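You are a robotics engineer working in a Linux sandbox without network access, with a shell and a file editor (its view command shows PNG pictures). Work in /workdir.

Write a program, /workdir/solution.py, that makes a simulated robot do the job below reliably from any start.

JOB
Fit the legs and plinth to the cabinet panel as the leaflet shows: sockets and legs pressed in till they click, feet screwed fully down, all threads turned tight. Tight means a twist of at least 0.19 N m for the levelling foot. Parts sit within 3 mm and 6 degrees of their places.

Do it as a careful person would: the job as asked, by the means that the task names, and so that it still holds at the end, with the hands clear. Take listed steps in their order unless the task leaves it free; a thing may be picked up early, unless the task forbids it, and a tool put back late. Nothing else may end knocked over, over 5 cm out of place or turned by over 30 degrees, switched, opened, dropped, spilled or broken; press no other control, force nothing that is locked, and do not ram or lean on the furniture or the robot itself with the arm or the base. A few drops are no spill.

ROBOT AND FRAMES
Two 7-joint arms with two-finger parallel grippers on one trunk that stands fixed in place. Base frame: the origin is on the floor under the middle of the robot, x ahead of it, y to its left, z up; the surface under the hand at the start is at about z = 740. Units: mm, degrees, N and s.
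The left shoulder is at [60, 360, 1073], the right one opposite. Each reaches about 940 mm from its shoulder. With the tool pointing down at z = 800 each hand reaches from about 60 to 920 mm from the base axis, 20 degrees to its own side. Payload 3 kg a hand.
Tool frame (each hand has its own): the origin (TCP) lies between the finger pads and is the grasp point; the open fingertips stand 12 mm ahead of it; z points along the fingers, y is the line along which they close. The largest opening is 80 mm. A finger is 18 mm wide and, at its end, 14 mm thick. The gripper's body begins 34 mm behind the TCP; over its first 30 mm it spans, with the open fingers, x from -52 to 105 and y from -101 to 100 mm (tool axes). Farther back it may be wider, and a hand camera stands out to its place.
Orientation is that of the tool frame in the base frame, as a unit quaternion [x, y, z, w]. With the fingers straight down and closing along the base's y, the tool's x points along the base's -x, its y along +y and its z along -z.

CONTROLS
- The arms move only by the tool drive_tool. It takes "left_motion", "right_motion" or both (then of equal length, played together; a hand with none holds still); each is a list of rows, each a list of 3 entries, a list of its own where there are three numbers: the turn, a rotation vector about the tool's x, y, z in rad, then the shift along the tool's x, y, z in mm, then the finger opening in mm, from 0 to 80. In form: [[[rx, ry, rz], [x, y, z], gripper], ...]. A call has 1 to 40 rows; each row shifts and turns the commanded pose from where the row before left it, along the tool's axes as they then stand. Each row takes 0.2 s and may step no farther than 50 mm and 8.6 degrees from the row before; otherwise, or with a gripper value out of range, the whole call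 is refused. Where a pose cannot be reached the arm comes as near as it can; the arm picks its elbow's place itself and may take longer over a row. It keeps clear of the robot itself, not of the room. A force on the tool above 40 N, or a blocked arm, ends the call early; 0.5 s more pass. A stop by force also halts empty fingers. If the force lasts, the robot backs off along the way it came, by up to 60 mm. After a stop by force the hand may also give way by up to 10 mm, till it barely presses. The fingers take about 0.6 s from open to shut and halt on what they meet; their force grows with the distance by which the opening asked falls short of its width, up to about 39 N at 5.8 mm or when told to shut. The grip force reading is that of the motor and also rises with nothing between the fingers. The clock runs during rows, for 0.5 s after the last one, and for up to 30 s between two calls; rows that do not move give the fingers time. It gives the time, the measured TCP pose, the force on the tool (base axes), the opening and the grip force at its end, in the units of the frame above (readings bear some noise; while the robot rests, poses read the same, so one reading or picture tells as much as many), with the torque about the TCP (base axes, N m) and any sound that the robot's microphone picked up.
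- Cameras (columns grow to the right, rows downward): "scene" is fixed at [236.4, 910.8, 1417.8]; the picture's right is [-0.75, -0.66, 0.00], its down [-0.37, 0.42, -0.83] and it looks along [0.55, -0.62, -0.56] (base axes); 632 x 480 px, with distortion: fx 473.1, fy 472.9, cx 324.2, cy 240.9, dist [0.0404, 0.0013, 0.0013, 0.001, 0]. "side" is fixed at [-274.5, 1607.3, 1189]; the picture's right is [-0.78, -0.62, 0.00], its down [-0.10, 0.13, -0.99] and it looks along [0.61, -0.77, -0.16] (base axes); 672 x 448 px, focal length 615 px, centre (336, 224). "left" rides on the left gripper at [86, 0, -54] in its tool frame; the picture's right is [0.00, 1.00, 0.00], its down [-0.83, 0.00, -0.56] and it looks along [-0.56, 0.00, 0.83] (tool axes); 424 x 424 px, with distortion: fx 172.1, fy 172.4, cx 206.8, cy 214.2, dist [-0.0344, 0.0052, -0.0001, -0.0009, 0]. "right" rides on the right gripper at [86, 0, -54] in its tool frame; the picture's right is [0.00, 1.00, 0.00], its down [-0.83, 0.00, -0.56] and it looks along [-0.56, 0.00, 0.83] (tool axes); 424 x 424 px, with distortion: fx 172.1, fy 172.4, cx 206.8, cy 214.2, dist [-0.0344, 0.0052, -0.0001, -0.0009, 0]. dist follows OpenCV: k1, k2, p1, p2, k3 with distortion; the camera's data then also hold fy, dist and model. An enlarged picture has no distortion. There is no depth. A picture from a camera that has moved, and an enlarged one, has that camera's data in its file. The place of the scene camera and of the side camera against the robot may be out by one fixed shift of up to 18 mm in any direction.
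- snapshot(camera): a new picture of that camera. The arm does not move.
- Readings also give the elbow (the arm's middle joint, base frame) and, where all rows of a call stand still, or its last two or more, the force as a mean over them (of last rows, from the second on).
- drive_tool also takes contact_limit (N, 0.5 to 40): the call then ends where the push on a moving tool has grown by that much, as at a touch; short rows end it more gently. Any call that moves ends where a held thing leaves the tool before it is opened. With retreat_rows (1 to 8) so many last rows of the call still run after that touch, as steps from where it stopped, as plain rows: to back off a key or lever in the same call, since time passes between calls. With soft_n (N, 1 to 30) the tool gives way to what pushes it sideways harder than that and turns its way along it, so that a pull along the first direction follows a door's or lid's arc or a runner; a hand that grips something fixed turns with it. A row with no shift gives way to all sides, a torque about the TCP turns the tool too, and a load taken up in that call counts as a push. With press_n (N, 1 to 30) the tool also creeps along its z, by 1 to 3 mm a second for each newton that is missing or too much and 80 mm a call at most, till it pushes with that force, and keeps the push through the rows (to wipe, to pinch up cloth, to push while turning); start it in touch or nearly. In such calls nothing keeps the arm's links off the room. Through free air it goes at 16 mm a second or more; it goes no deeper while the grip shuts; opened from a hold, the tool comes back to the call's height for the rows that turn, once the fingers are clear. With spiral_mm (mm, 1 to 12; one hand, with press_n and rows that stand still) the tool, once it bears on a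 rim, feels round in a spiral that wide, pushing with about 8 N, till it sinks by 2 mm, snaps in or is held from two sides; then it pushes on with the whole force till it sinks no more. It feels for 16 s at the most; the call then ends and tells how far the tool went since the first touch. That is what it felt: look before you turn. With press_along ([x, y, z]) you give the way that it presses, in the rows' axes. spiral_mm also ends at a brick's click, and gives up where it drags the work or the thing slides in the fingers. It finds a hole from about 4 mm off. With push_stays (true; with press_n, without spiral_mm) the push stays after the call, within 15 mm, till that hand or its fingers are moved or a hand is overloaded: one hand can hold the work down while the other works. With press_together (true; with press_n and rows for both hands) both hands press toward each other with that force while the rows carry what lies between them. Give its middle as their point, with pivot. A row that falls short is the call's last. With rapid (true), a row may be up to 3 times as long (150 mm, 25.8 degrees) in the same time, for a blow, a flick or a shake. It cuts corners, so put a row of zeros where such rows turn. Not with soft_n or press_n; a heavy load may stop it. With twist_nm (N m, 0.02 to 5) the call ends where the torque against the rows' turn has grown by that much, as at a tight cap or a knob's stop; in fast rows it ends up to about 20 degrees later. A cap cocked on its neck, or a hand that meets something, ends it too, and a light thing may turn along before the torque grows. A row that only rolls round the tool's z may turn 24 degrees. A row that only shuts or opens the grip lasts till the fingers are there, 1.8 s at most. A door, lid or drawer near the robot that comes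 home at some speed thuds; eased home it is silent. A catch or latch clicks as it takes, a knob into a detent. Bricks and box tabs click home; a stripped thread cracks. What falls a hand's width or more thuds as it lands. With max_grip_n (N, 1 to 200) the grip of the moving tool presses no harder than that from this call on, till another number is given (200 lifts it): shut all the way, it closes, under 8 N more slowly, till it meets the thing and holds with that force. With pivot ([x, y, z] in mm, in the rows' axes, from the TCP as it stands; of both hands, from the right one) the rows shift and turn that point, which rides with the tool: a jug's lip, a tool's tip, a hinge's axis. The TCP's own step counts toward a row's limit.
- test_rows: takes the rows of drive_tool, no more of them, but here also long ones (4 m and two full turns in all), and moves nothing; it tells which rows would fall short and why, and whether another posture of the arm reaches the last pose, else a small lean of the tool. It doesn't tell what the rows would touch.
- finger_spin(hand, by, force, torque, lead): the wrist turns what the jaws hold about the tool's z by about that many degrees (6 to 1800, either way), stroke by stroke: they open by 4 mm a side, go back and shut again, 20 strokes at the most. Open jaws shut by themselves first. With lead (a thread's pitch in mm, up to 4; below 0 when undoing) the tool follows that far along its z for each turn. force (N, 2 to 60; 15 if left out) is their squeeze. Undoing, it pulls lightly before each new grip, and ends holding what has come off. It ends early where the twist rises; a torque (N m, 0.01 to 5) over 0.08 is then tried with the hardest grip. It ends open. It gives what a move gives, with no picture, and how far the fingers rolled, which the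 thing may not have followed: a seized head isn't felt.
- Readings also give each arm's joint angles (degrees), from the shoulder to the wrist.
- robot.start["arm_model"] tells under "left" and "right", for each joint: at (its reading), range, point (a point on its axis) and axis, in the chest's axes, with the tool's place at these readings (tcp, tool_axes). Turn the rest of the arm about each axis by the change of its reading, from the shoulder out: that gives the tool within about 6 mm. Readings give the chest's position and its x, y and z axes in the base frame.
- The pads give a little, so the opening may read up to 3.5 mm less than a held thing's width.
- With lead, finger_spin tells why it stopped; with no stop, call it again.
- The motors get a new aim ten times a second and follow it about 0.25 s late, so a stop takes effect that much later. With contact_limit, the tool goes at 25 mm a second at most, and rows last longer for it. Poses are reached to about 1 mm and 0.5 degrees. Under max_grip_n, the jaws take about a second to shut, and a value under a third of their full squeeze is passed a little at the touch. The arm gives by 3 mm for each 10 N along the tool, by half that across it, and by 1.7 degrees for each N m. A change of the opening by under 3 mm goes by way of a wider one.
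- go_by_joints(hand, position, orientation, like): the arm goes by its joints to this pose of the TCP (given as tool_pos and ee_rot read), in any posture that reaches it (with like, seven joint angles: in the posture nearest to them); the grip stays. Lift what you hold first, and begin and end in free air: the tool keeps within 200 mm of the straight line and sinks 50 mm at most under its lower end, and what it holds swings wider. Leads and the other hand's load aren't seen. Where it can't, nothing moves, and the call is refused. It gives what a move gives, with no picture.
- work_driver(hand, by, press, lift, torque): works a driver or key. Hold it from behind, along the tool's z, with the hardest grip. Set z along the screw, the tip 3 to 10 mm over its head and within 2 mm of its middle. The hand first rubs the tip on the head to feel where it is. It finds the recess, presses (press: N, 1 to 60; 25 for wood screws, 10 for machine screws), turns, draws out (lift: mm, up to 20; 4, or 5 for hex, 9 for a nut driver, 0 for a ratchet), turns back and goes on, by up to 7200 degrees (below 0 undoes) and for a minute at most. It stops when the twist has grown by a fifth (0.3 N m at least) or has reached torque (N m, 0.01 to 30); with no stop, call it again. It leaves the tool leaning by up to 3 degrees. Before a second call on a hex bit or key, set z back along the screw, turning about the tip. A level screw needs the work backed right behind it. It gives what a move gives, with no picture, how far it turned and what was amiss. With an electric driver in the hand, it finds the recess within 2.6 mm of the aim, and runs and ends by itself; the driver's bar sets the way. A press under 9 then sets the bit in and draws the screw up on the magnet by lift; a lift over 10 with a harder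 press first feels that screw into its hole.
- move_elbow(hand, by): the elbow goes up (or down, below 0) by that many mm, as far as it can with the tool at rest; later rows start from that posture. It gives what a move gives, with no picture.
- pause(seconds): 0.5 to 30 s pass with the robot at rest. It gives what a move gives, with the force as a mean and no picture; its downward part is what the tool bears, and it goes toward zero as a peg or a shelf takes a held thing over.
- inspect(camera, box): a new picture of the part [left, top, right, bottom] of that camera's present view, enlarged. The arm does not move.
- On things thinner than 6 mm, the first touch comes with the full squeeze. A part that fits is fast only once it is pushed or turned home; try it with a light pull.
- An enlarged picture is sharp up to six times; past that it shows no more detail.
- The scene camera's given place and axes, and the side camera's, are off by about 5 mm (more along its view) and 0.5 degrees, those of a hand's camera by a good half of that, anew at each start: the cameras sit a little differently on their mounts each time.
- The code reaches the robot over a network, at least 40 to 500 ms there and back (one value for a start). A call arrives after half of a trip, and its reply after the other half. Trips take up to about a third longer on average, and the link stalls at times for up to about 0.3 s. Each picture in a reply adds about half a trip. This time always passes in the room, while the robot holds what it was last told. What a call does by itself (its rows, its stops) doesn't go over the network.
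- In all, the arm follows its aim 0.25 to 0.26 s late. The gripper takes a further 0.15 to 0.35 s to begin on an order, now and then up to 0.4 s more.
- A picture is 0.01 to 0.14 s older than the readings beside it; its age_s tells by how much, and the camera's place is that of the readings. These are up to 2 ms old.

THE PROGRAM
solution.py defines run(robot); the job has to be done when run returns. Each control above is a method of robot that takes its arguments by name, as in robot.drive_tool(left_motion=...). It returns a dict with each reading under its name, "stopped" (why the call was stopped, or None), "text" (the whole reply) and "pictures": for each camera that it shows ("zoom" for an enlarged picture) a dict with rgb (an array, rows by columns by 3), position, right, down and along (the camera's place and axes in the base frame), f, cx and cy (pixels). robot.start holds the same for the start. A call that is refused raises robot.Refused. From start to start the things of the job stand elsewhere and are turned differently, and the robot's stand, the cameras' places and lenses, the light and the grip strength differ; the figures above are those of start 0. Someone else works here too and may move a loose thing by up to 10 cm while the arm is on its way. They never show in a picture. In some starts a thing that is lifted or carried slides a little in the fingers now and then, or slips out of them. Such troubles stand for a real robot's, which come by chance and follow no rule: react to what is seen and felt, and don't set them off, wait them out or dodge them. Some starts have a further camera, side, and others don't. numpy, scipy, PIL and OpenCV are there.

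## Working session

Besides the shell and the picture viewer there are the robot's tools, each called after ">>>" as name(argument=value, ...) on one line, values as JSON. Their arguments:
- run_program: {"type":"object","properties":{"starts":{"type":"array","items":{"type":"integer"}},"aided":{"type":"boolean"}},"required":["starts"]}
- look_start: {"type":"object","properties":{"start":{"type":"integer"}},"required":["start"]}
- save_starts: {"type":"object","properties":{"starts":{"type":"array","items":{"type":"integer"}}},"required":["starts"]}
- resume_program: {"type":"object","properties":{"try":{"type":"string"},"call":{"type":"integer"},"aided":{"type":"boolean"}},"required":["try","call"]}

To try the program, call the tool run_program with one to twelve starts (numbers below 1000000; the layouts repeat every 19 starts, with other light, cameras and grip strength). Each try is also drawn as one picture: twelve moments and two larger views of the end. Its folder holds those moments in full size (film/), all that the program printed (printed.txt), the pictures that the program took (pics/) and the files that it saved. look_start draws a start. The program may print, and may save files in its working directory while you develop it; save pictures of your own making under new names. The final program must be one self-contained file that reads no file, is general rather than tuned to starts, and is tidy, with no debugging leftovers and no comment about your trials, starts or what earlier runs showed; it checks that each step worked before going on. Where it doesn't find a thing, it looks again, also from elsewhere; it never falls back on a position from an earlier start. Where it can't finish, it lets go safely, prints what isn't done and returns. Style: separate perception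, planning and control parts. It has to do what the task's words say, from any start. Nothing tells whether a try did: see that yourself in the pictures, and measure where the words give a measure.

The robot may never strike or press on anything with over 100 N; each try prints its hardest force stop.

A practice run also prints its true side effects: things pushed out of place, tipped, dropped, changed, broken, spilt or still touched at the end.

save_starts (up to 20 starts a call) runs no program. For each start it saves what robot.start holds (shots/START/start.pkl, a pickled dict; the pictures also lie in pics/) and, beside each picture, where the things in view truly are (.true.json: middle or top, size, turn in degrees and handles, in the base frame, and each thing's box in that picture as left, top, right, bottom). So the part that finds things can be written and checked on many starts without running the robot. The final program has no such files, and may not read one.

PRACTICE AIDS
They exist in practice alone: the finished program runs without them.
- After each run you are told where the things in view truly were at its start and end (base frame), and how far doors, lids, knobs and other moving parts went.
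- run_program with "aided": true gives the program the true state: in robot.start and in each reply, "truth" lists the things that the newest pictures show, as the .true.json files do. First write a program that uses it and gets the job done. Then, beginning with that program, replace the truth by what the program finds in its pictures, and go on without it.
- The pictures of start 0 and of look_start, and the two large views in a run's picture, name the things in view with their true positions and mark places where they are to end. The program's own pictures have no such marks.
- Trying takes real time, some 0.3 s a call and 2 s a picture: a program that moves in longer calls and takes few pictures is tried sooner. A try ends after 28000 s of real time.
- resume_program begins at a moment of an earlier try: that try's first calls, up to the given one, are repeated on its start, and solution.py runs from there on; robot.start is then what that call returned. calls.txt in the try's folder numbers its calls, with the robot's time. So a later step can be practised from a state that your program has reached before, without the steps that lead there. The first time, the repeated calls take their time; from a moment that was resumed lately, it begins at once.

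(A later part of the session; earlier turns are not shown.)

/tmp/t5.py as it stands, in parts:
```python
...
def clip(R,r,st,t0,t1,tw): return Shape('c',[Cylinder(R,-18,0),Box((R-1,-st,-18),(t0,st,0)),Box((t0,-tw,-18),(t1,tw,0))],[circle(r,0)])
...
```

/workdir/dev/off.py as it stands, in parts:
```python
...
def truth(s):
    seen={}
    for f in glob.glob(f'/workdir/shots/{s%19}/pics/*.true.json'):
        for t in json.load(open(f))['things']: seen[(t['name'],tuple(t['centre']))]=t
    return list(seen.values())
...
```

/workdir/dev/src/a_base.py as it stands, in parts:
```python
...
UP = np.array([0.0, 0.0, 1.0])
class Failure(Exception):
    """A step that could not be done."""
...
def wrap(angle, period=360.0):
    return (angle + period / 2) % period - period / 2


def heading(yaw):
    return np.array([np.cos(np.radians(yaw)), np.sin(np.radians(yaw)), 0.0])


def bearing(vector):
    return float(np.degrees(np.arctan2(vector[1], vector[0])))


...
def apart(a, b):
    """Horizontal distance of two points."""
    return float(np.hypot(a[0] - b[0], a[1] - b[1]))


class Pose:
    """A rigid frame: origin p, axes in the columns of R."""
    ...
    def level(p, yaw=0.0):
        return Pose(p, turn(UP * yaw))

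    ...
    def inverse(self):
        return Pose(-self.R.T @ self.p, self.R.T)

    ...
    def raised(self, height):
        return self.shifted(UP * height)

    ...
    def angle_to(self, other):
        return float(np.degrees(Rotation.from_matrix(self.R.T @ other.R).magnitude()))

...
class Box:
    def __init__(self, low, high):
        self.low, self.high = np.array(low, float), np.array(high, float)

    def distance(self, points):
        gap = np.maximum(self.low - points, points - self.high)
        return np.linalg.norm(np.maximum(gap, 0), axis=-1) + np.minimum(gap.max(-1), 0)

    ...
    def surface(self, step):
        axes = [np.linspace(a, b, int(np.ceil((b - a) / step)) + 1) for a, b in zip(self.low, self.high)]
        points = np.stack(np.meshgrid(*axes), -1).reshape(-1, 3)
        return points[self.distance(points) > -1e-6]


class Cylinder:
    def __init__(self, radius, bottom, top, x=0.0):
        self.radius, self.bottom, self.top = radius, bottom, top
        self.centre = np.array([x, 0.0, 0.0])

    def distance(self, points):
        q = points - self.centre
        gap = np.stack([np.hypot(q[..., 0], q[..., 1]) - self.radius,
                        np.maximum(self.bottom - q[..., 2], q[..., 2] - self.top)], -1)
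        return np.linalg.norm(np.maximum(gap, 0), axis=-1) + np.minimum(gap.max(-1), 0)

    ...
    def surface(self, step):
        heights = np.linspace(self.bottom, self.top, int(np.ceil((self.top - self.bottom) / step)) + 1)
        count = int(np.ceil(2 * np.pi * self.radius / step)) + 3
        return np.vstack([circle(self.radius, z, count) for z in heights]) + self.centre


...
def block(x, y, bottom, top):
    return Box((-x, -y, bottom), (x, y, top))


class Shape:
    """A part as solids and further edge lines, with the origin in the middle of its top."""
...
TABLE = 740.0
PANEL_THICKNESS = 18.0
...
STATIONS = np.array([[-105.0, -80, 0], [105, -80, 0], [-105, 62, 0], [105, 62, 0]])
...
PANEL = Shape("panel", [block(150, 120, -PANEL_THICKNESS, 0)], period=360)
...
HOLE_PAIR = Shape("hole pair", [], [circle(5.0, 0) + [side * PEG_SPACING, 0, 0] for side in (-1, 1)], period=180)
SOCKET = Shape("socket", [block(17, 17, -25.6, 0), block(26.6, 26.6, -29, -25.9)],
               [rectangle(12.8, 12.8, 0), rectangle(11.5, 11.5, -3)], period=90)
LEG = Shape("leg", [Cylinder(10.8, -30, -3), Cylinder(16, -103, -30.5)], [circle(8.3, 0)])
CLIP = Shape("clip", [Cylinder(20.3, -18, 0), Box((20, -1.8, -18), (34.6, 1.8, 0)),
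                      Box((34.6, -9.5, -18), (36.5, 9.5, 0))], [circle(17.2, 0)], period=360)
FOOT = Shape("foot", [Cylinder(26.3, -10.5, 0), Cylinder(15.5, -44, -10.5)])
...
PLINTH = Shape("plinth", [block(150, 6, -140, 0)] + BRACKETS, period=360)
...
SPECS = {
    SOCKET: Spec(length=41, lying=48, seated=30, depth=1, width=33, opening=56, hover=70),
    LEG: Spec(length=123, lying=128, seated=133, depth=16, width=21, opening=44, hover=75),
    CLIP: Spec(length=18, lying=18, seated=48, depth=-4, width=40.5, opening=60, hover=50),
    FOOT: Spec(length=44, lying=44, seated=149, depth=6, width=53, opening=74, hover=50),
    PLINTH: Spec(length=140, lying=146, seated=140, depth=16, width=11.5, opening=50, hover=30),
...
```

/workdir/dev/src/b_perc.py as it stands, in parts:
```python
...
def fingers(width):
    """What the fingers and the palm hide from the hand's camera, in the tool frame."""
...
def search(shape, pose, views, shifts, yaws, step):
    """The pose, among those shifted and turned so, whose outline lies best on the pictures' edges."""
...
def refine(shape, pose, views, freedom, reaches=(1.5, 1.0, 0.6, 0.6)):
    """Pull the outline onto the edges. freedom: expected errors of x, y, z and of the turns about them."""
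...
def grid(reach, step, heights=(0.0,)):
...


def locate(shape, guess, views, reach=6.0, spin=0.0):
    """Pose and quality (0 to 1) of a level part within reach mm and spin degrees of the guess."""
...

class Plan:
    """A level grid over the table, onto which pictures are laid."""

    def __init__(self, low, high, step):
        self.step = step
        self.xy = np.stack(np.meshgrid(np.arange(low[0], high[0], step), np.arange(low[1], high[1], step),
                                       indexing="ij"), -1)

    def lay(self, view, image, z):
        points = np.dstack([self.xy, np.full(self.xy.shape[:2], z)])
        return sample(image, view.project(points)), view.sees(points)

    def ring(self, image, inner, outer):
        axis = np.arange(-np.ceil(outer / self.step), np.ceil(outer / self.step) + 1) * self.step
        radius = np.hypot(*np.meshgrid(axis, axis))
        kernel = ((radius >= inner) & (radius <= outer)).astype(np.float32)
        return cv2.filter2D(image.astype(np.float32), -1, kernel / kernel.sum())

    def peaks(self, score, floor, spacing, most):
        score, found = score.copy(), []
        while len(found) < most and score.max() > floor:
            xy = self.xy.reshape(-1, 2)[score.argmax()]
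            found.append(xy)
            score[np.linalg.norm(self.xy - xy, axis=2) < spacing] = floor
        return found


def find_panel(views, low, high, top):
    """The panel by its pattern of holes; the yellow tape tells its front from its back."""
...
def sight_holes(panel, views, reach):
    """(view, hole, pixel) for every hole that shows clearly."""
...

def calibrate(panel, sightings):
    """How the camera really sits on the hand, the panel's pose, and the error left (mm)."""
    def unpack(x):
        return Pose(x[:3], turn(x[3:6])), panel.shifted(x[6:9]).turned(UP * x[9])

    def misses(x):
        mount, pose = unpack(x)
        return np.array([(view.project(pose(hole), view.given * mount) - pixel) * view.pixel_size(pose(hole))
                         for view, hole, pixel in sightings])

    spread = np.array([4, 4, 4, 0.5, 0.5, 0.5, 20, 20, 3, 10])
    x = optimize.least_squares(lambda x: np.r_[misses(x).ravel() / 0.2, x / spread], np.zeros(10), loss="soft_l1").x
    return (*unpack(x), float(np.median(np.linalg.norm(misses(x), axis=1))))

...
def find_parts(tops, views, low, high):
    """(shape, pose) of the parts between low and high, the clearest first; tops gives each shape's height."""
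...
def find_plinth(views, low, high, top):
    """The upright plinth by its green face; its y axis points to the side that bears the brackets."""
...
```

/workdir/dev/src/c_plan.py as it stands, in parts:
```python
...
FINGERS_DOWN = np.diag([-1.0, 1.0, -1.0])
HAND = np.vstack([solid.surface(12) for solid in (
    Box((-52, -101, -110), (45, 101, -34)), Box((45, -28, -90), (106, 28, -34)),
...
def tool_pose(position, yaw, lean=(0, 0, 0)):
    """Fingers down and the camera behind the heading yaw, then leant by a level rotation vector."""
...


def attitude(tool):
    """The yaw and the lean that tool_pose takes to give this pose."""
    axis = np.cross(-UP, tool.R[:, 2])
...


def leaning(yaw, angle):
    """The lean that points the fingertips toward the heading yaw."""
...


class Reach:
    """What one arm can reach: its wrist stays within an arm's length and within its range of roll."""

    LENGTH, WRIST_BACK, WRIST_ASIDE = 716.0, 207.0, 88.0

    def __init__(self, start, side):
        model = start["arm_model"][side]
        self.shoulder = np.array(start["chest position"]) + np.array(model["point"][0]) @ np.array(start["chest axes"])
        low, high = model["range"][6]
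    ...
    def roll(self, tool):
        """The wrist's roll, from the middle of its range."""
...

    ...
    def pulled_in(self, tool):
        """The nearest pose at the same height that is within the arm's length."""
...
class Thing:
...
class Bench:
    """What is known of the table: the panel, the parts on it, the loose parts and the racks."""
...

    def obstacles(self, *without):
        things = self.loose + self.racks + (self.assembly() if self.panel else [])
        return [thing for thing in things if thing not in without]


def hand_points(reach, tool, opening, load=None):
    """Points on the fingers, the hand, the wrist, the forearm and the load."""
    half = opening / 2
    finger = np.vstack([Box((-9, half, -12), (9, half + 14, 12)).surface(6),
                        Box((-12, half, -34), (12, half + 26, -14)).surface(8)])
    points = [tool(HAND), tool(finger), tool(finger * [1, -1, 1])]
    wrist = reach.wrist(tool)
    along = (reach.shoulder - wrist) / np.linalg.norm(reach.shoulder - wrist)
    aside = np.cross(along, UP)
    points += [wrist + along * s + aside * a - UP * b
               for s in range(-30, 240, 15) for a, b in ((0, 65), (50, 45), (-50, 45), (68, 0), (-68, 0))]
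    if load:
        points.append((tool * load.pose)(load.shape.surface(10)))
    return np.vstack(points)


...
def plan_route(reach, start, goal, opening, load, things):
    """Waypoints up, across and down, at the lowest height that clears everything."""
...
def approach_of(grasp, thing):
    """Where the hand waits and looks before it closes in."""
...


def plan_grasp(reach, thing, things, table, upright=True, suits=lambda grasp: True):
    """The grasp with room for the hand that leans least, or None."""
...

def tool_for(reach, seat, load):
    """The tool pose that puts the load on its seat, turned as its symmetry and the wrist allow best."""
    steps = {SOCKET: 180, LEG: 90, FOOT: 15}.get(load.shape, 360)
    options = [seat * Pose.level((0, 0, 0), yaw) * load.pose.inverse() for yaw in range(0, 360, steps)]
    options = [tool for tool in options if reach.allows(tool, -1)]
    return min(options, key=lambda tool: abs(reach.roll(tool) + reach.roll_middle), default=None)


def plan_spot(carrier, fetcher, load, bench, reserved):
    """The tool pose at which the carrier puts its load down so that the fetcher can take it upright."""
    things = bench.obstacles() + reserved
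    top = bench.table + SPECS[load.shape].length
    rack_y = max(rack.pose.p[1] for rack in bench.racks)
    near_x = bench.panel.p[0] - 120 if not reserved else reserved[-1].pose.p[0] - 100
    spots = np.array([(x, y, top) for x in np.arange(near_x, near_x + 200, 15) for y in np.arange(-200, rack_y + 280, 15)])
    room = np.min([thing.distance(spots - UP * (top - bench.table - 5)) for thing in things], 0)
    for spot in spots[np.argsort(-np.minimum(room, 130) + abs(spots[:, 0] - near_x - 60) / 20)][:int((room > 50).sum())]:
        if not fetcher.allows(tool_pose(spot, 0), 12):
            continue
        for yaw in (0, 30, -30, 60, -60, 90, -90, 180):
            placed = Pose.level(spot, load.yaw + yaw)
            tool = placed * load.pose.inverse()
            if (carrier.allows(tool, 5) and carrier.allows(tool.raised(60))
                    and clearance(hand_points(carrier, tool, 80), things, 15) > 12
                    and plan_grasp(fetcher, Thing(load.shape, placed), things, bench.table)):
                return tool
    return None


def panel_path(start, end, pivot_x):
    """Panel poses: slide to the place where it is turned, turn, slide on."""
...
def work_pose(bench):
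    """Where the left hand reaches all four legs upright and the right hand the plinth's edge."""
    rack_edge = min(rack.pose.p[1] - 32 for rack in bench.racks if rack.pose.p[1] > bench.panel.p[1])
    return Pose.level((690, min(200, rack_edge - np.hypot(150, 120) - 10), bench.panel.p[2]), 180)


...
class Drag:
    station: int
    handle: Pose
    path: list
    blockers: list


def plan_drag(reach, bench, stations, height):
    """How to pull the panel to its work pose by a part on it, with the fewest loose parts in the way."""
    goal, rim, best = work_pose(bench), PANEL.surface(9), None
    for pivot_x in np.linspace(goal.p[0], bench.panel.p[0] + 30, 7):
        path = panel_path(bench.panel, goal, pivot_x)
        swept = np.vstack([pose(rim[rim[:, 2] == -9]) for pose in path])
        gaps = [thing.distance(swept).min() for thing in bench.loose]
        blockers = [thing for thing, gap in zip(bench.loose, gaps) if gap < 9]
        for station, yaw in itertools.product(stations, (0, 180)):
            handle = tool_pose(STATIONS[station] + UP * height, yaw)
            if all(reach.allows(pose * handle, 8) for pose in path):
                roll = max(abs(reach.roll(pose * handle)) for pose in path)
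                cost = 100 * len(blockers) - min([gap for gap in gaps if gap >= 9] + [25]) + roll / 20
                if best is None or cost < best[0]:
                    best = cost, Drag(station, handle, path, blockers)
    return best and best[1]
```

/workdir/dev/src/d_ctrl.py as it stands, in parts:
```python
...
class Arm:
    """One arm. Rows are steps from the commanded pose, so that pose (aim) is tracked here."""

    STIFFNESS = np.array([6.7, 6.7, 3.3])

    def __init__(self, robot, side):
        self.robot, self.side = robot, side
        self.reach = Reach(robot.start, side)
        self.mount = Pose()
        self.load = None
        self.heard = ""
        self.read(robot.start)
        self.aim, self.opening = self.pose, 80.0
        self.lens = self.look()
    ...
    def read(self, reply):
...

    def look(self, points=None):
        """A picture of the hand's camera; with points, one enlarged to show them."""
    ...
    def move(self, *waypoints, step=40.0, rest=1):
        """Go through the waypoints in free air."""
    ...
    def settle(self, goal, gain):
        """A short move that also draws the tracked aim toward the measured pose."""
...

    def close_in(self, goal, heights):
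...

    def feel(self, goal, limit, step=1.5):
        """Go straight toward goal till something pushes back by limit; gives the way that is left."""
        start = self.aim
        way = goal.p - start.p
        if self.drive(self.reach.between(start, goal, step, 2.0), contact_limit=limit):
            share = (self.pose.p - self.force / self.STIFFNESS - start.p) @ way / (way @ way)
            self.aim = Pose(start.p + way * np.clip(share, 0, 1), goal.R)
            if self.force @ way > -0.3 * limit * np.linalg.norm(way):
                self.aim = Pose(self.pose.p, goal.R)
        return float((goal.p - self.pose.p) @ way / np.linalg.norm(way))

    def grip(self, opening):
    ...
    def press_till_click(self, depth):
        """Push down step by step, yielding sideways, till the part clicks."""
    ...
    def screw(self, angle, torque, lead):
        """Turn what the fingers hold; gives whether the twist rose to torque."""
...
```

```bash
cd /workdir; python - <<'E'
s=open('dev/src/d_ctrl.py').read()
s=s.replace('''            share = (self.pose.p - self.force / self.STIFFNESS - start.p) @ way / (way @ way)
            self.aim = Pose(start.p + way * np.clip(share, 0, 1), goal.R)
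            if self.force @ way > -0.3 * limit * np.linalg.norm(way):
                self.aim = Pose(self.pose.p, goal.R)
''','''            self.aim = Pose(start.p + way * ((self.pose.p - start.p) @ way) / (way @ way), goal.R)
''').replace('''    STIFFNESS = np.array([6.7, 6.7, 3.3])

''','')
open('dev/src/d_ctrl.py','w').write(s)
s=open('dev/src/a_base.py').read()
s=s.replace('''    def __init__(self, radius, bottom, top, x=0.0):
        self.radius, self.bottom, self.top = radius, bottom, top
        self.centre = np.array([x, 0.0, 0.0])
''','''    def __init__(self, radius, bottom, top, xy=(0, 0)):
        self.radius, self.bottom, self.top = radius, bottom, top
        self.centre = np.array([*xy, 0], float)

    def shifted(self, shift):
        return Cylinder(self.radius, self.bottom + shift[2], self.top + shift[2], (self.centre + shift)[:2])
''').replace('''        self.low, self.high = np.array(low, float), np.array(high, float)
''','''        self.low, self.high = np.array(low, float), np.array(high, float)

    def shifted(self, shift):
        return Box(self.low + shift, self.high + shift)
''')
open('dev/src/a_base.py','w').write(s)
s=open('dev/src/b_perc.py').read()
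s=s.replace('''def calibrate(panel, sightings):
    """How the camera really sits on the hand, the panel's pose, and the error left (mm)."""''','''def calibrate(panel, sightings, panel_doubt):
    """How the camera really sits on the hand, the panel's pose, and the error left (mm)."""''')
s=s.replace("spread = np.array([4, 4, 4, 0.5, 0.5, 0.5, 20, 20, 3, 10])","spread = np.r_[4, 4, 4, 0.5, 0.5, 0.5, np.array([1, 1, 0.15, 0.5]) * panel_doubt]")
s=s.replace('''class Plan:''','''def locate_held(shape, guess, view):
    """Pose and quality of a part in the fingers, which may have slid or swung a little."""
    pose, _ = search(shape, guess, [view], grid(2, 0.5), (0,), 0.7)
    return refine(shape, pose, [view], (1.5, 1.5, 0.6, 1, 1, 2 if shape.period else 0))


class Plan:''')
open('dev/src/b_perc.py','w').write(s)
s=open('dev/src/c_plan.py').read()
s=s.replace('''    def obstacles(self, *without):''','''    def assembly_shape(self):
        """The panel with its parts and its empty holes as one shape."""
        solids, lines = list(PANEL.solids), []
        for (shape, _), place in self.fitted.items():
            if shape in (SOCKET, LEG, FOOT):
                solids += [solid.shifted(place.p) for solid in shape.solids]
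        for station, centre in enumerate(STATIONS):
            if (SOCKET, station) not in self.fitted:
                lines += [line + centre for line in HOLE_PAIR.lines]
        return Shape("panel", solids, lines, 360)

    def mark_fitted(self, shape, station):
        self.fitted[shape, station] = self.panel.inverse() * self.seat(shape, station)

    def obstacles(self, *without):''')
s=s.replace('''class Reach:''','''def viewpoint(reach, target, yaw, height, lean=0.0):
    """A tool pose whose camera, height above the target, has it well clear of the fingers."""
    tool = tool_pose((0, 0, 0), yaw, leaning(yaw, lean))
    camera = target + UP * height - heading(yaw) * height * np.tan(np.radians(20 + lean))
    return reach.pulled_in(tool.shifted(camera - tool(CAMERA_PLACE)))


class Reach:''').replace('''HAND = np.vstack''','''CAMERA_PLACE = np.array([86.0, 0.0, -54.0])
HAND = np.vstack''')
s=s.replace("load.yaw + yaw)","(carrier_pose * load.pose).yaw + yaw)").replace("def plan_spot(carrier, fetcher, load, bench, reserved):","def plan_spot(carrier, carrier_pose, fetcher, load, bench, reserved):")
s=s.replace("    near_x = bench.panel.p[0] - 120 if not reserved else reserved[-1].pose.p[0] - 100\n","    near_x = WORK_X - 100\n").replace("Pose.level((690, min(200,","Pose.level((WORK_X, min(WORK_Y,").replace("CAMERA_PLACE = np","WORK_X, WORK_Y = 690.0, 200.0\nCAMERA_PLACE = np")
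open('dev/src/c_plan.py','w').write(s)
E
cat > dev/src/e_job.py <<'E'
# ======================================================================================
# The job
# ======================================================================================

PARKING = {"left": (430, 560, 1080), "right": (420, -520, 1080)}
LOOKOUTS = {"left": [(660, 520, 1020), (760, 380, 1020), (680, 200, 1020)],
            "right": [(660, -20, 1020), (740, -120, 1020), (620, -130, 1020)]}
CALIBRATION_VIEWS = {"left": [(70, 230, -15), (0, 200, 15), (-80, 210, 0), (-160, 210, 0)],
                     "right": [(20, 210, 0), (85, 200, 15), (150, 210, 0)]}
SEARCH_AREA = (540, -300), (1000, 780)
KIT = {SOCKET: 4, LEG: 4, CLIP: 2, FOOT: 4}
PLINTH_STATIONS = (2, 3)
NUDGES = [np.zeros(3)] + [heading(angle) * 1.3 for angle in (0, 180, 90, 270)]
THREAD_PITCH, FOOT_TORQUE = 3.0, 0.28


class Missing(Failure):
    """A part is not where it was last seen."""


class Job:
    def __init__(self, robot):
        self.left, self.right = Arm(robot, "left"), Arm(robot, "right")
        self.bench = Bench()

    # ---- getting about

    def go(self, arm, goal, *ignored):
        things = self.bench.obstacles(*ignored)
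        arm.move(*plan_route(arm.reach, arm.aim, goal, arm.width, arm.load, things), step=32 if arm.load else 45)

    def park(self, arm):
        if apart(arm.aim.p, PARKING[arm.side]) > 20:
            self.go(arm, tool_pose(PARKING[arm.side], *((0,) if arm.load is None else attitude(arm.aim))))

    def travel(self, arm, goal, *ignored):
        self.park(self.right if arm is self.left else self.left)
        self.go(arm, goal, *ignored)

    def rise(self, arm, height):
        arm.move(arm.reach.pulled_in(arm.aim.raised(height)), step=15)

    def release(self, arm, opening, height):
        """Open the fingers and draw them back along the tool."""
        arm.load = None
        arm.grip(opening)
        arm.move(arm.aim.shifted(-arm.aim.R[:, 2] * height), step=15)

    # ---- looking

    def close_up(self, arm, shape, pose, margin=8.0):
        """An enlarged view of a part, knowing what stands in front of it."""
        body = np.vstack([shape.surface(15)] if shape.solids else shape.lines)
        view = arm.look(np.vstack([pose(body) + heading(yaw) * margin for yaw in (45, 135, 225, 315)]))
        things = self.bench.obstacles(*self.bench.racks)
        if arm.load:
            things.append(Thing(arm.load.shape, arm.pose * arm.load.pose))
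        view.screens += [(thing.shape, thing.pose) for thing in things
                         if thing.shape is not PANEL and not (thing.shape is shape and np.linalg.norm(thing.pose.p - pose.p) < 20)]
        return view

    def tour(self, arm, poses):
        views = []
        for pose in poses:
            self.travel(arm, pose)
            views.append(arm.look())
        return views

    def calibrate_camera(self, arm, panel_doubt):
        views = self.tour(arm, [viewpoint(arm.reach, self.bench.panel.p, *view) for view in CALIBRATION_VIEWS[arm.side]])
        panel = find_panel(views[-1:], self.bench.panel.p - 300, self.bench.panel.p + 300, self.bench.panel.p[2])
        if panel is None or apart(panel.p, self.bench.panel.p) < 15:
            panel = self.bench.panel
        for reach in (14, 3):
            sightings = sight_holes(panel, views, reach)
            if len(sightings) < 12:
                raise Failure("the panel's holes do not show clearly")
            mount, panel, error = calibrate(panel, sightings, panel_doubt)
            for view in views:
                view.camera = view.given * mount
        if error > 0.6:
            raise Failure("the views of the panel do not agree")
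        arm.mount, self.bench.panel = mount, panel

    def survey(self):
        """Find the panel, check both cameras against its holes, and find the parts."""
        left_views = self.tour(self.left, [tool_pose(place, 0) for place in LOOKOUTS["left"]])
        self.bench.panel = find_panel(left_views, *SEARCH_AREA, TABLE + PANEL_THICKNESS)
        if self.bench.panel is None:
            raise Failure("the panel is not in sight")
        self.calibrate_camera(self.left, 20)
        self.calibrate_camera(self.right, 0.2)
        for view in left_views:
            view.camera = view.given * self.left.mount
        right_views = self.tour(self.right, [tool_pose(place, 0) for place in LOOKOUTS["right"]])
        self.take_stock(left_views + right_views)
        self.bench.racks = racks_under(self.bench.loose, self.bench.table)
        align_with_racks(self.bench)

    def take_stock(self, views):
        bench = self.bench
        found = find_parts({shape: bench.table + SPECS[shape].lying for shape in KIT}, views, *SEARCH_AREA)
        found = [(shape, pose) for shape, pose in found if Thing(PANEL, bench.panel.raised(200)).distance(np.r_[pose.p[:2], bench.panel.p[2] + 195]) > 0]
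        bench.loose = []
        for shape, count in KIT.items():
            poses = [pose for other, pose in found if other is shape][:count]
            bench.loose += [Thing(shape, pose) for pose in poses]
            if len(poses) < count:
                raise Failure(f"only {len(poses)} of {count} parts '{shape.name}' are in sight")
        plinth = find_plinth(views[-3:], (580, -440), (900, 0), bench.table + SPECS[PLINTH].lying)
        if plinth is None:
            raise Failure("the plinth is not in sight")
        bench.loose.append(Thing(PLINTH, plinth))

    def find_panel_again(self, reach=12.0, spin=4.0):
        bench = self.bench
        views = self.tour(self.left, [viewpoint(self.left.reach, bench.panel.p, 0, 310)])
        pose, quality = locate(bench.assembly_shape(), bench.panel, views, reach, spin)
        if quality < 0.3:
            raise Failure("the panel is not where it was left")
        bench.panel = pose

    def sight(self, arm, shape, guess, spin=0.0, reach=7.0):
        pose, quality = locate(shape, guess, [self.close_up(arm, shape, guess)], reach, spin)
        if quality < 0.3:
            raise Missing(f"the {shape.name} is not where it was expected")
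        return pose

    def check_load(self, arm):
        load = arm.load
        guess = arm.pose * load.pose
        pose, quality = locate_held(load.shape, guess, arm.look(guess(load.shape.surface(15) * 1.1)))
        if quality < 0.25:
            raise Failure(f"the {load.shape.name} does not show in the fingers")
        load.pose = arm.pose.inverse() * pose

    # ---- loose parts

    def grasp_for(self, arm, thing, upright=True, ignored=()):
        things = self.bench.obstacles(thing, *ignored, *self.bench.racks)
        return plan_grasp(arm.reach, thing, things, self.bench.table, upright)

    def pick(self, arm, thing, upright=True):
        spec = SPECS[thing.shape]
        grasp = self.grasp_for(arm, thing, upright)
        if grasp is None:
            raise Failure(f"there is no room to grasp the {thing.shape.name}")
        arm.opening = spec.opening
        self.travel(arm, approach_of(grasp, thing))
        seen = self.sight(arm, thing.shape, thing.pose, {CLIP: 12, SOCKET: 4, PLINTH: 2}.get(thing.shape, 0))
        if thing.shape is PLINTH:
            seen = seen * Pose(((seen.inverse() * thing.pose).p[0], 0, 0))
        grasp, thing.pose = seen * thing.pose.inverse() * grasp, seen
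        back = -grasp.R[:, 2]
        arm.move(grasp.shifted(back * (spec.depth + 28)), step=20)
        arm.settle(grasp.shifted(back * (spec.depth + 17)), 0.5)
        if arm.feel(grasp, 6, step=5) > 3:
            raise Missing(f"the fingers met something above the {thing.shape.name}")
        place = arm.pose.inverse() * thing.pose
        arm.grip(0)
        if abs(arm.width - spec.width) > 3.5:
            raise Missing(f"the fingers did not close on the {thing.shape.name}")
        self.bench.loose.remove(thing)
        arm.load = Thing(thing.shape, Pose(place.p * [1, 0, 1], place.R))
        self.rise(arm, 35)

    def set_down(self, arm, tool):
        load = arm.load
        self.travel(arm, tool.raised(40))
        arm.close_in(tool, (15, 8))
        if arm.feel(tool.raised(-6), 2.5, step=1.0) < 1:
            raise Failure(f"there is nothing under the {load.shape.name}")
        rest = arm.pose * load.pose
        self.bench.loose.append(Thing(load.shape, Pose.level((*rest.p[:2], self.bench.table + SPECS[load.shape].length), rest.yaw)))
        self.release(arm, SPECS[load.shape].opening, SPECS[load.shape].depth + 40)

    def plinth(self):
        return next(thing for thing in self.bench.loose if thing.shape is PLINTH)

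    def move_plinth_aside(self):
        plinth = self.plinth()
        self.pick(self.right, plinth)
        edge = min(thing.pose.p[1] for thing in self.bench.loose + self.bench.racks)
        spot = Pose.level((plinth.pose.p[0], edge - 150, self.bench.table + SPECS[PLINTH].length), plinth.pose.yaw)
        self.set_down(self.right, spot * self.right.load.pose.inverse())

    def relay(self, thing, reserved=()):
        """Put a loose part where the left hand can take it upright."""
        options = [(self.left, True), (self.right, True), (self.right, False)]
        if not any(self.grasp_for(arm, thing, upright) for arm, upright in options):
            self.move_plinth_aside()
        arm, upright = next(((arm, upright) for arm, upright in options if self.grasp_for(arm, thing, upright)), options[-1])
        self.pick(arm, thing, upright)
        tool = plan_spot(arm.reach, arm.aim, self.left.reach, arm.load, self.bench, list(reserved))
        if tool is None:
            raise Failure(f"there is no free spot for the {thing.shape.name}")
        self.set_down(arm, tool)

    def fetch(self, shape):
        """Have a part of this shape in the left hand."""
        arm = self.left
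        for _ in range(3):
            if arm.load:
                return
            things = sorted((thing for thing in self.bench.loose if thing.shape is shape),
                            key=lambda thing: apart(thing.pose.p, arm.reach.shoulder))
            ready = next((thing for thing in things if self.grasp_for(arm, thing)), None)
            if ready:
                self.pick(arm, ready)
            elif any(self.grasp_for(arm, thing, ignored=[self.plinth()]) for thing in things):
                self.move_plinth_aside()
            else:
                self.relay(things[0])
        if not arm.load:
            raise Failure(f"no {shape.name} could be fetched")

    # ---- fitting

    def line_up(self, shape, station, base, drop):
        """Hold the load above its base on the panel, look at both, and give the tool pose that seats it."""
        arm, bench = self.left, self.bench
        seat = bench.seat(shape, station)
        tool = tool_for(arm.reach, seat, arm.load)
        if tool is None:
            raise Failure(f"the place of the {shape.name} is out of reach")
        turned = seat.inverse() * tool * arm.load.pose
        self.travel(arm, arm.reach.pulled_in(tool.raised(drop + SPECS[shape].hover)))
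        self.check_load(arm)
        guess = bench.panel * Pose(STATIONS[station]) if base is HOLE_PAIR else bench.seat(base, station)
        seen = self.sight(arm, base, guess)
        bench.panel = bench.panel.shifted(seen.p - guess.p)
        return bench.seat(shape, station) * turned * arm.load.pose.inverse()

    def enter(self, tool, drop, slack):
        """Lower the load the last drop mm to tool, feeling about if it lands beside its opening."""
        arm = self.left
        arm.close_in(tool, (drop + 22, drop + 12, drop + 6))
        for nudge in NUDGES:
            arm.settle(tool.shifted(nudge).raised(drop + 3), 0.25)
            if arm.feel(tool.shifted(nudge), 7) < slack:
                return
            self.rise(arm, 4)
        self.rise(arm, drop + 20)
        raise Failure(f"the {arm.load.shape.name} did not go in")

    def click_in(self, shape, station, base, drop):
        arm = self.left
        self.fetch(shape)
        tool = self.line_up(shape, station, base, drop)
        arm.heard = ""
        self.enter(tool, drop, 7)
        if not arm.press_till_click(20):
            self.rise(arm, drop + 30)
            raise Failure(f"the {shape.name} did not click")
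        arm.move(Pose((*arm.aim.p[:2], arm.pose.p[2]), arm.aim.R))
        self.bench.mark_fitted(shape, station)

    def fit_first_socket(self):
        """Fit one socket and pull the panel by it to where both hands can work on it."""
        arm, bench = self.left, self.bench
        height = SPECS[SOCKET].seated - SPECS[SOCKET].depth
        drag = plan_drag(arm.reach, bench, range(4), height)
        if drag is None:
            raise Failure("the panel is out of reach")
        reserved = [Thing(PANEL, pose) for pose in drag.path[::4] + drag.path[-1:]]
        for thing in drag.blockers:
            self.relay(thing, reserved)
        self.fetch(SOCKET)
        self.click_in(SOCKET, drag.station, HOLE_PAIR, 11, drag.handle)
        handle = bench.panel.inverse() * arm.aim
        arm.load = None
        arm.move(*[pose * handle for pose in panel_path(bench.panel, drag.path[-1], drag.pivot_x)], rest=0)
        bench.panel = drag.path[-1]
        self.release(arm, SPECS[SOCKET].opening, 45)
        self.find_panel_again()

    def fit_socket(self, station):
        self.click_in(SOCKET, station, HOLE_PAIR, 11)
        self.release(self.left, SPECS[SOCKET].opening, 45)

    def fit_leg(self, station):
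        self.click_in(LEG, station, SOCKET, 20)
        self.release(self.left, SPECS[LEG].opening, 45)

    def fit_clip(self, station):
        arm = self.left
        self.fetch(CLIP)
        free_fall = SPECS[LEG].seated - SPECS[CLIP].seated - 35
        tool = self.line_up(CLIP, station, LEG, free_fall + 53).raised(free_fall)
        arm.move(tool.raised(60), step=20)
        self.enter(tool, 23, 4)
        self.release(arm, 50, 60)
        self.bench.mark_fitted(CLIP, station)

    def fit_foot(self, station):
        arm = self.left
        self.fetch(FOOT)
        tool = self.line_up(FOOT, station, LEG, 28)
        self.enter(tool.raised(8), 20, 10)
        for _ in range(4):
            if arm.screw(1800, FOOT_TORQUE, THREAD_PITCH):
                break
        self.release(arm, 80, 50)
        self.bench.mark_fitted(FOOT, station)

    def fit_plinth(self):
        raise Failure("not yet")

    def steps(self):
        yield "finding the parts", self.survey
        yield "the first socket", self.fit_first_socket
        for station in range(4):
            if (SOCKET, station) not in self.bench.fitted:
                yield f"socket {station + 1}", lambda: self.fit_socket(station)
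        for name, fit, stations in (("leg", self.fit_leg, (2, 0, 3, 1)), ("clip", self.fit_clip, PLINTH_STATIONS),
                                    ("foot", self.fit_foot, (2, 0, 3, 1))):
            for station in stations:
                yield f"{name} {station + 1}", lambda: fit(station)
        yield "the plinth", self.fit_plinth


def run(robot):
    job = Job(robot)
    for name, step in job.steps():
        step()
E
python - <<'E'
s=open('/workdir/dev/src/c_plan.py').read()
s=s.replace('''def hand_points(''','''def row_of(things, shape):
    """A level frame along the row in which the parts of this shape stand, and the row's half length."""
    points = np.array([thing.pose.p for thing in things if thing.shape is shape])
    ends = max(itertools.combinations(points, 2), key=lambda pair: apart(*pair))
    return Pose.level((ends[0] + ends[1]) / 2, wrap(bearing(ends[1] - ends[0]), 180)), apart(*ends) / 2


def racks_under(things, table):
    """The racks of the sockets and the legs, and the plinth's stand."""
    rows = [row_of(things, SOCKET), row_of(things, LEG)]
    rows += [(thing.pose, 35) for thing in things if thing.shape is PLINTH]
    return [Thing(Shape("rack", [block(half + 42, 32, -26, 0)]), Pose((*pose.p[:2], table + 26), pose.R))
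            for pose, half in rows]


def align_with_racks(bench):
    """A socket's pegs lie across its rack, between the rails; a leg's square peg follows its rack."""
    for thing in bench.loose:
        if thing.shape is SOCKET:
            across = bench.racks[0].pose.yaw + 90
            thing.pose = Pose.level(thing.pose.p, across + wrap(thing.pose.yaw - across, 90))
        elif thing.shape is LEG:
            thing.pose = Pose.level(thing.pose.p, bench.racks[1].pose.yaw)


def hand_points(''',1)
s=s.replace('''def tool_for(reach, seat, load):''','''def tool_for(reach, seat, load, like=None):''')
s=s.replace('''    return min(options, key=lambda tool: abs(reach.roll(tool) + reach.roll_middle), default=None)''','''    return min(options, key=lambda tool: tool.angle_to(like or tool_pose(tool.p, 0)), default=None)''')
s=s.replace('''    handle: Pose
    path: list''','''    handle: Pose
    pivot_x: float
    path: list''').replace("Drag(station, handle, path, blockers)","Drag(station, handle, pivot_x, path, blockers)")
open('/workdir/dev/src/c_plan.py','w').write(s)
s=open('/workdir/dev/src/e_job.py').read()
s=s.replace("def line_up(self, shape, station, base, drop):","def line_up(self, shape, station, base, drop, handle=None):").replace("tool = tool_for(arm.reach, seat, arm.load)","tool = tool_for(arm.reach, seat, arm.load, handle and bench.panel * handle)")
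s=s.replace("def click_in(self, shape, station, base, drop):","def click_in(self, shape, station, base, drop, handle=None):").replace("tool = self.line_up(shape, station, base, drop)","tool = self.line_up(shape, station, base, drop, handle)")
open('/workdir/dev/src/e_job.py','w').write(s)
E
cat > /tmp/t9.py <<'E'
exec(open('/workdir/dev/off.py').read())
import pickle
st=pickle.load(open('shots/0/start.pkl','rb')); L,R=Reach(st,'left'),Reach(st,'right')
def bench_of(s):
    b=Bench()
    for t in truth(s):
        c=np.array(t['centre']); n=t['name']
        if 'panel' in n: b.panel=Pose.level((*c[:2],758),t['yaw'])
        elif 'clip' in n: b.loose.append(Thing(CLIP,Pose.level(np.r_[c[:2],758]-8*heading(t['yaw']),t['yaw'])))
        elif 'foot' in n: b.loose.append(Thing(FOOT,Pose((*c[:2],784))))
        elif 'socket' in n: b.loose.append(Thing(SOCKET,Pose((*c[:2],788))))
        elif 'tube' in n: b.loose.append(Thing(LEG,Pose((*c[:2],868))))
        elif 'plinth' in n: b.loose.append(Thing(PLINTH,Pose((732,-210,886))))
    b.racks=racks_under(b.loose,740); align_with_racks(b); return b
def desc(g):
    if g is None: return '-'
    y,l=attitude(g); return f'{y:.0f}/{np.linalg.norm(l):.0f}'
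if __name__=='__main__':
  for s in range(19):
    b=bench_of(s); t0=time.time(); d=plan_drag(L,b,range(4),29); t1=time.time()
    out=[]
    pl=[t for t in b.loose if t.shape is PLINTH][0]
    for t in sorted(b.loose,key=lambda t:t.pose.p[0]):
        if t.shape in (FOOT,CLIP) or s==0:
            g=lambda r,u,*w: desc(plan_grasp(r,t,b.obstacles(t,*w,*b.racks),740,u))
            a=g(L,True)
            if a=='-':
                a='Lp'+g(L,True,pl)
                if a=='Lp-': a='R'+g(R,False)
                if a=='R-': a='Rp'+g(R,False,pl)
            out.append(t.shape.name[0]+a)
    print(s,d.station,round(attitude(d.handle)[0]),round(d.pivot_x),len(d.blockers),*out,'%.1f %.1f'%(t1-t0,time.time()-t1))
E
python /tmp/t9.py
```

```text
0 2 0 690 0 c-91/0 cLp-93/0 s90/0 l-0/0 l-0/0 s90/0 f-45/0 fRp45/0 pR-0/0 l-0/0 s90/0 fRp30/0 l-0/0 fR30/17 s90/3 0.6 8.4
1 1 0 758 1 c-70/0 cLp-101/0 f-30/0 f-60/0 fR45/10 fRp- 0.6 1.8
2 3 0 741 0 c-56/0 cLp-101/0 fLp-45/3 f-45/0 fR15/0 fRp45/24 0.7 2.4
3 1 0 790 1 c-70/0 cLp-82/0 f-30/0 f-75/0 f-30/3 fRp15/17 0.6 2.4
4 1 0 742 0 c-87/0 c-54/0 f-60/0 f-75/0 f-45/4 fRp15/3 0.7 3.3
5 1 0 830 1 c-107/0 cLp-42/0 f-30/0 f-30/0 fR-75/10 fRp15/31 0.5 3.2
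6 1 0 738 1 c-100/0 c52/0 f45/0 fLp-30/4 fR45/0 fRp- 0.7 1.6
7 1 0 754 0 cLp36/0 c21/0 fLp-45/0 f-60/0 fR45/17 fRp60/10 0.6 3.9
8 1 0 740 1 c-88/0 c-90/0 f-60/0 fLp-45/0 f-45/0 fR45/4 0.6 2.2
9 3 0 738 0 c-71/0 c-53/0 fLp-45/2 f-30/0 fR45/4 fRp- 0.6 1.8
10 2 0 690 1 c-65/0 cLp-97/0 f-60/0 fRp30/0 f-60/2 fR-165/24 0.5 4.5
11 2 0 690 0 cLp-51/0 c-65/0 fLp-45/0 f-45/0 fR30/2 fRp30/17 0.6 3.0
12 1 0 825 2 c-90/0 c-93/0 f-30/0 fLp-30/4 fR180/31 fRp45/31 0.6 1.6
13 1 0 758 0 cLp-78/0 c-84/0 fLp-45/3 f-30/0 fRp15/0 fR-150/38 0.5 4.5
14 1 0 736 0 c-115/0 cLp-47/0 f-45/0 fLp-45/4 fR-75/10 fR30/10 0.5 2.7
15 1 0 728 0 c-54/0 cLp-120/0 f-60/0 f-75/3 fR30/5 fRp- 0.5 2.2
16 3 0 730 0 c-87/0 cLp-77/0 f-45/0 fLp-45/3 fRp30/17 fR180/38 0.6 2.7
17 3 0 758 0 c-104/0 fLp-15/0 f-30/0 cRp70/0 fR30/17 fRp45/24 0.8 4.0
18 1 0 734 0 cLp-98/0 c-116/0 fLp-60/0 f-60/0 fR-75/10 fR165/17 0.6 3.4
```

```bash
cd /workdir; cat > dev/plansim.py <<'E'
__name__='x'
exec(open('/tmp/t9.py').read())
class FA:
    def __init__(s,side): s.side=side; s.reach=Reach(st,side); s.load=None; s.aim=tool_pose(PARKING[side],0); s.width=80
class Sim(Job):
    def __init__(s,k): s.left,s.right=FA('left'),FA('right'); s.bench=bench_of(k); s.log=[]
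    def pick(s,arm,thing,upright=True):
        g=s.grasp_for(arm,thing,upright)
        if g is None: raise Failure('nograsp %s %s'%(thing.shape.name,thing.pose.p))
        s.bench.loose.remove(thing); arm.load=Thing(thing.shape,g.inverse()*thing.pose); arm.aim=g
        if thing.shape not in (SOCKET,LEG): s.log.append(arm.side[0].upper()+thing.shape.name[0]+desc(g))
    def set_down(s,arm,tool):
        p=tool*arm.load.pose; s.bench.loose.append(Thing(arm.load.shape,Pose.level(p.p,p.yaw))); arm.load=None; s.log.append('>%d,%d'%tuple(p.p[:2]))
    def all(s):
        b=s.bench; d=plan_drag(L,b,range(4),29); res=[Thing(PANEL,p) for p in d.path[::4]+d.path[-1:]]
        for t in d.blockers: s.relay(t,res)
        b.panel=d.path[-1]
        for sh,sts in ((SOCKET,range(4)),(LEG,range(4)),(CLIP,(2,3)),(FOOT,range(4))):
            for k in sts:
                s.fetch(sh); t=tool_for(L,b.seat(sh,k),s.left.load)
                if t is None: raise Failure('noplace %s'%sh.name)
                s.left.load=None; b.mark_fitted(sh,k)
        s.pick(s.right,s.plinth()); t=tool_for(R,b.seat(PLINTH,0),s.right.load); s.log.append('P'+desc(t))
for k in ([int(a) for a in sys.argv[1:]] or range(19)):
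    j=Sim(k); t0=time.time()
    try: j.all()
    except Failure as e: j.log.append('FAIL '+str(e))
    print(k,*j.log,round(time.time()-t0))
E
cp /tmp/t9.py dev/t9.py; sed -i 's#/tmp/t9.py#/workdir/dev/t9.py#' dev/plansim.py; python dev/plansim.py
```

```text
0 Lc-91/0 Rp-0/0 >732,-360 Lc-93/0 Lf-30/0 Rf15/0 >590,-65 Lf-45/0 Rf30/17 >590,-65 Lf-45/0 Rf15/0 >590,-65 Lf-45/0 Rp-0/0 P-0/0 8
1 Lf-30/0 >650,700 Lc-70/0 Rp-0/0 >732,-360 Lc-101/0 Lf30/0 Lf-30/0 Rf15/10 >590,-65 Lf-45/0 Rf15/31 >590,-65 Lf-45/0 Rp-0/0 P-0/0 7
2 Lc-56/0 Rp-0/0 >732,-360 Lc-101/0 Lf-45/0 Lf-30/3 Rf15/0 >590,-65 Lf-45/0 Rf15/24 >590,-65 Lf-45/0 Rp-0/0 P-0/0 6
3 Lf-30/3 >650,805 Lc-70/0 Rp-0/0 >732,-360 Lc-82/0 Lf-30/0 Lf30/0 Lf-30/0 Rf15/17 >590,-65 Lf-45/0 Rp-0/0 P-0/0 6
4 Lc-47/0 Lc-54/0 Lf-45/0 Lf-75/0 Lf-15/4 Rp-0/0 >732,-360 Rf15/3 >590,-65 Lf-45/0 Rp-0/0 P-0/0 7
5 Lf-30/0 >650,700 Lc53/0 Rp-0/0 >732,-360 Lc-42/0 Lf30/0 Lf-30/0 Rf15/0 >590,-65 Lf-45/0 Rf15/31 >590,-65 Lf-45/0 Rp-0/0 P-0/0 6
6 Lc52/0 >650,700 Lc-100/0 Lc52/0 FAIL noplace clip 1
7 Lc21/0 Rp-0/0 >732,-360 Lc36/0 Lf-60/0 Lf-45/0 Rf-15/17 >590,-65 Lf-45/0 Rf15/10 >590,-65 Lf-45/0 Rp-0/0 P-0/0 5
8 Lf-60/0 >650,700 Lc-50/0 Lc-88/0 Lf30/0 Lf-45/0 Rp-0/0 >732,-360 Lf-45/0 Rf45/4 >590,-65 Lf-45/0 Rp-0/0 P-0/0 6
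9 Lc-53/0 Lc-71/0 Lf-30/0 Rp-0/0 >732,-360 Lf-45/2 Rf45/4 >590,-65 Lf-45/0 Rp-0/0 >732,-360 FAIL nograsp foot [887. -17. 784.] 4
10 Lf-60/0 >650,700 Lc-65/0 Rp-0/0 >732,-360 Lc-97/0 Lf30/0 Lf-60/2 Rf15/0 >590,-65 Lf-45/0 Rf15/24 >590,-65 Lf-45/0 Rp-0/0 P-0/0 5
11 Lc-65/0 Rp-0/0 >732,-360 Lc-51/0 Lf-45/0 Lf-45/0 Rf15/2 >590,-65 Lf-45/0 Rf15/17 >590,-65 Lf-45/0 Rp-0/0 P-0/0 4
12 Lc-90/0 >650,745 Rf180/31 >590,-110 Lc-93/0 Lc90/0 FAIL noplace clip 2
13 Lc-84/0 Rp-0/0 >732,-360 Lc-78/0 Lf-30/0 Lf-45/3 Rf-150/38 >590,-65 Lf-45/0 Rf15/0 >590,-65 Lf-45/0 Rp-0/0 P-0/0 4
14 Lc-115/0 Rp-0/0 >732,-360 Lc-47/0 Lf-45/0 Lf-30/4 Rf45/10 >590,-65 Lf-45/0 Rf15/0 >590,-65 Lf-45/0 Rp-0/0 P-0/0 4
15 Lc-54/0 Rp-0/0 >732,-360 Lc-120/0 Lf-30/0 Lf-30/0 Rf30/5 >590,-65 Lf-45/0 Rf180/38 >590,-65 Lf-45/0 Rp-0/0 P-0/0 4
16 Lc-87/0 Rp-0/0 >732,-360 Lc-77/0 Lf-45/0 Lf-30/3 Rf180/38 >590,-65 Lf-45/0 Rf15/17 >590,-65 Lf-45/0 Rp-0/0 P-0/0 4
17 Lc-104/0 Rp-0/0 >732,-360 Rc70/0 >590,-95 Lc30/0 FAIL noplace clip 3
18 Lc-116/0 Rp-0/0 >732,-360 Lc-98/0 Lf-60/0 Lf-30/0 Rf15/17 >590,-65 Lf-45/0 Rf15/0 >590,-65 Lf-45/0 Rp-0/0 P-0/0 5
```

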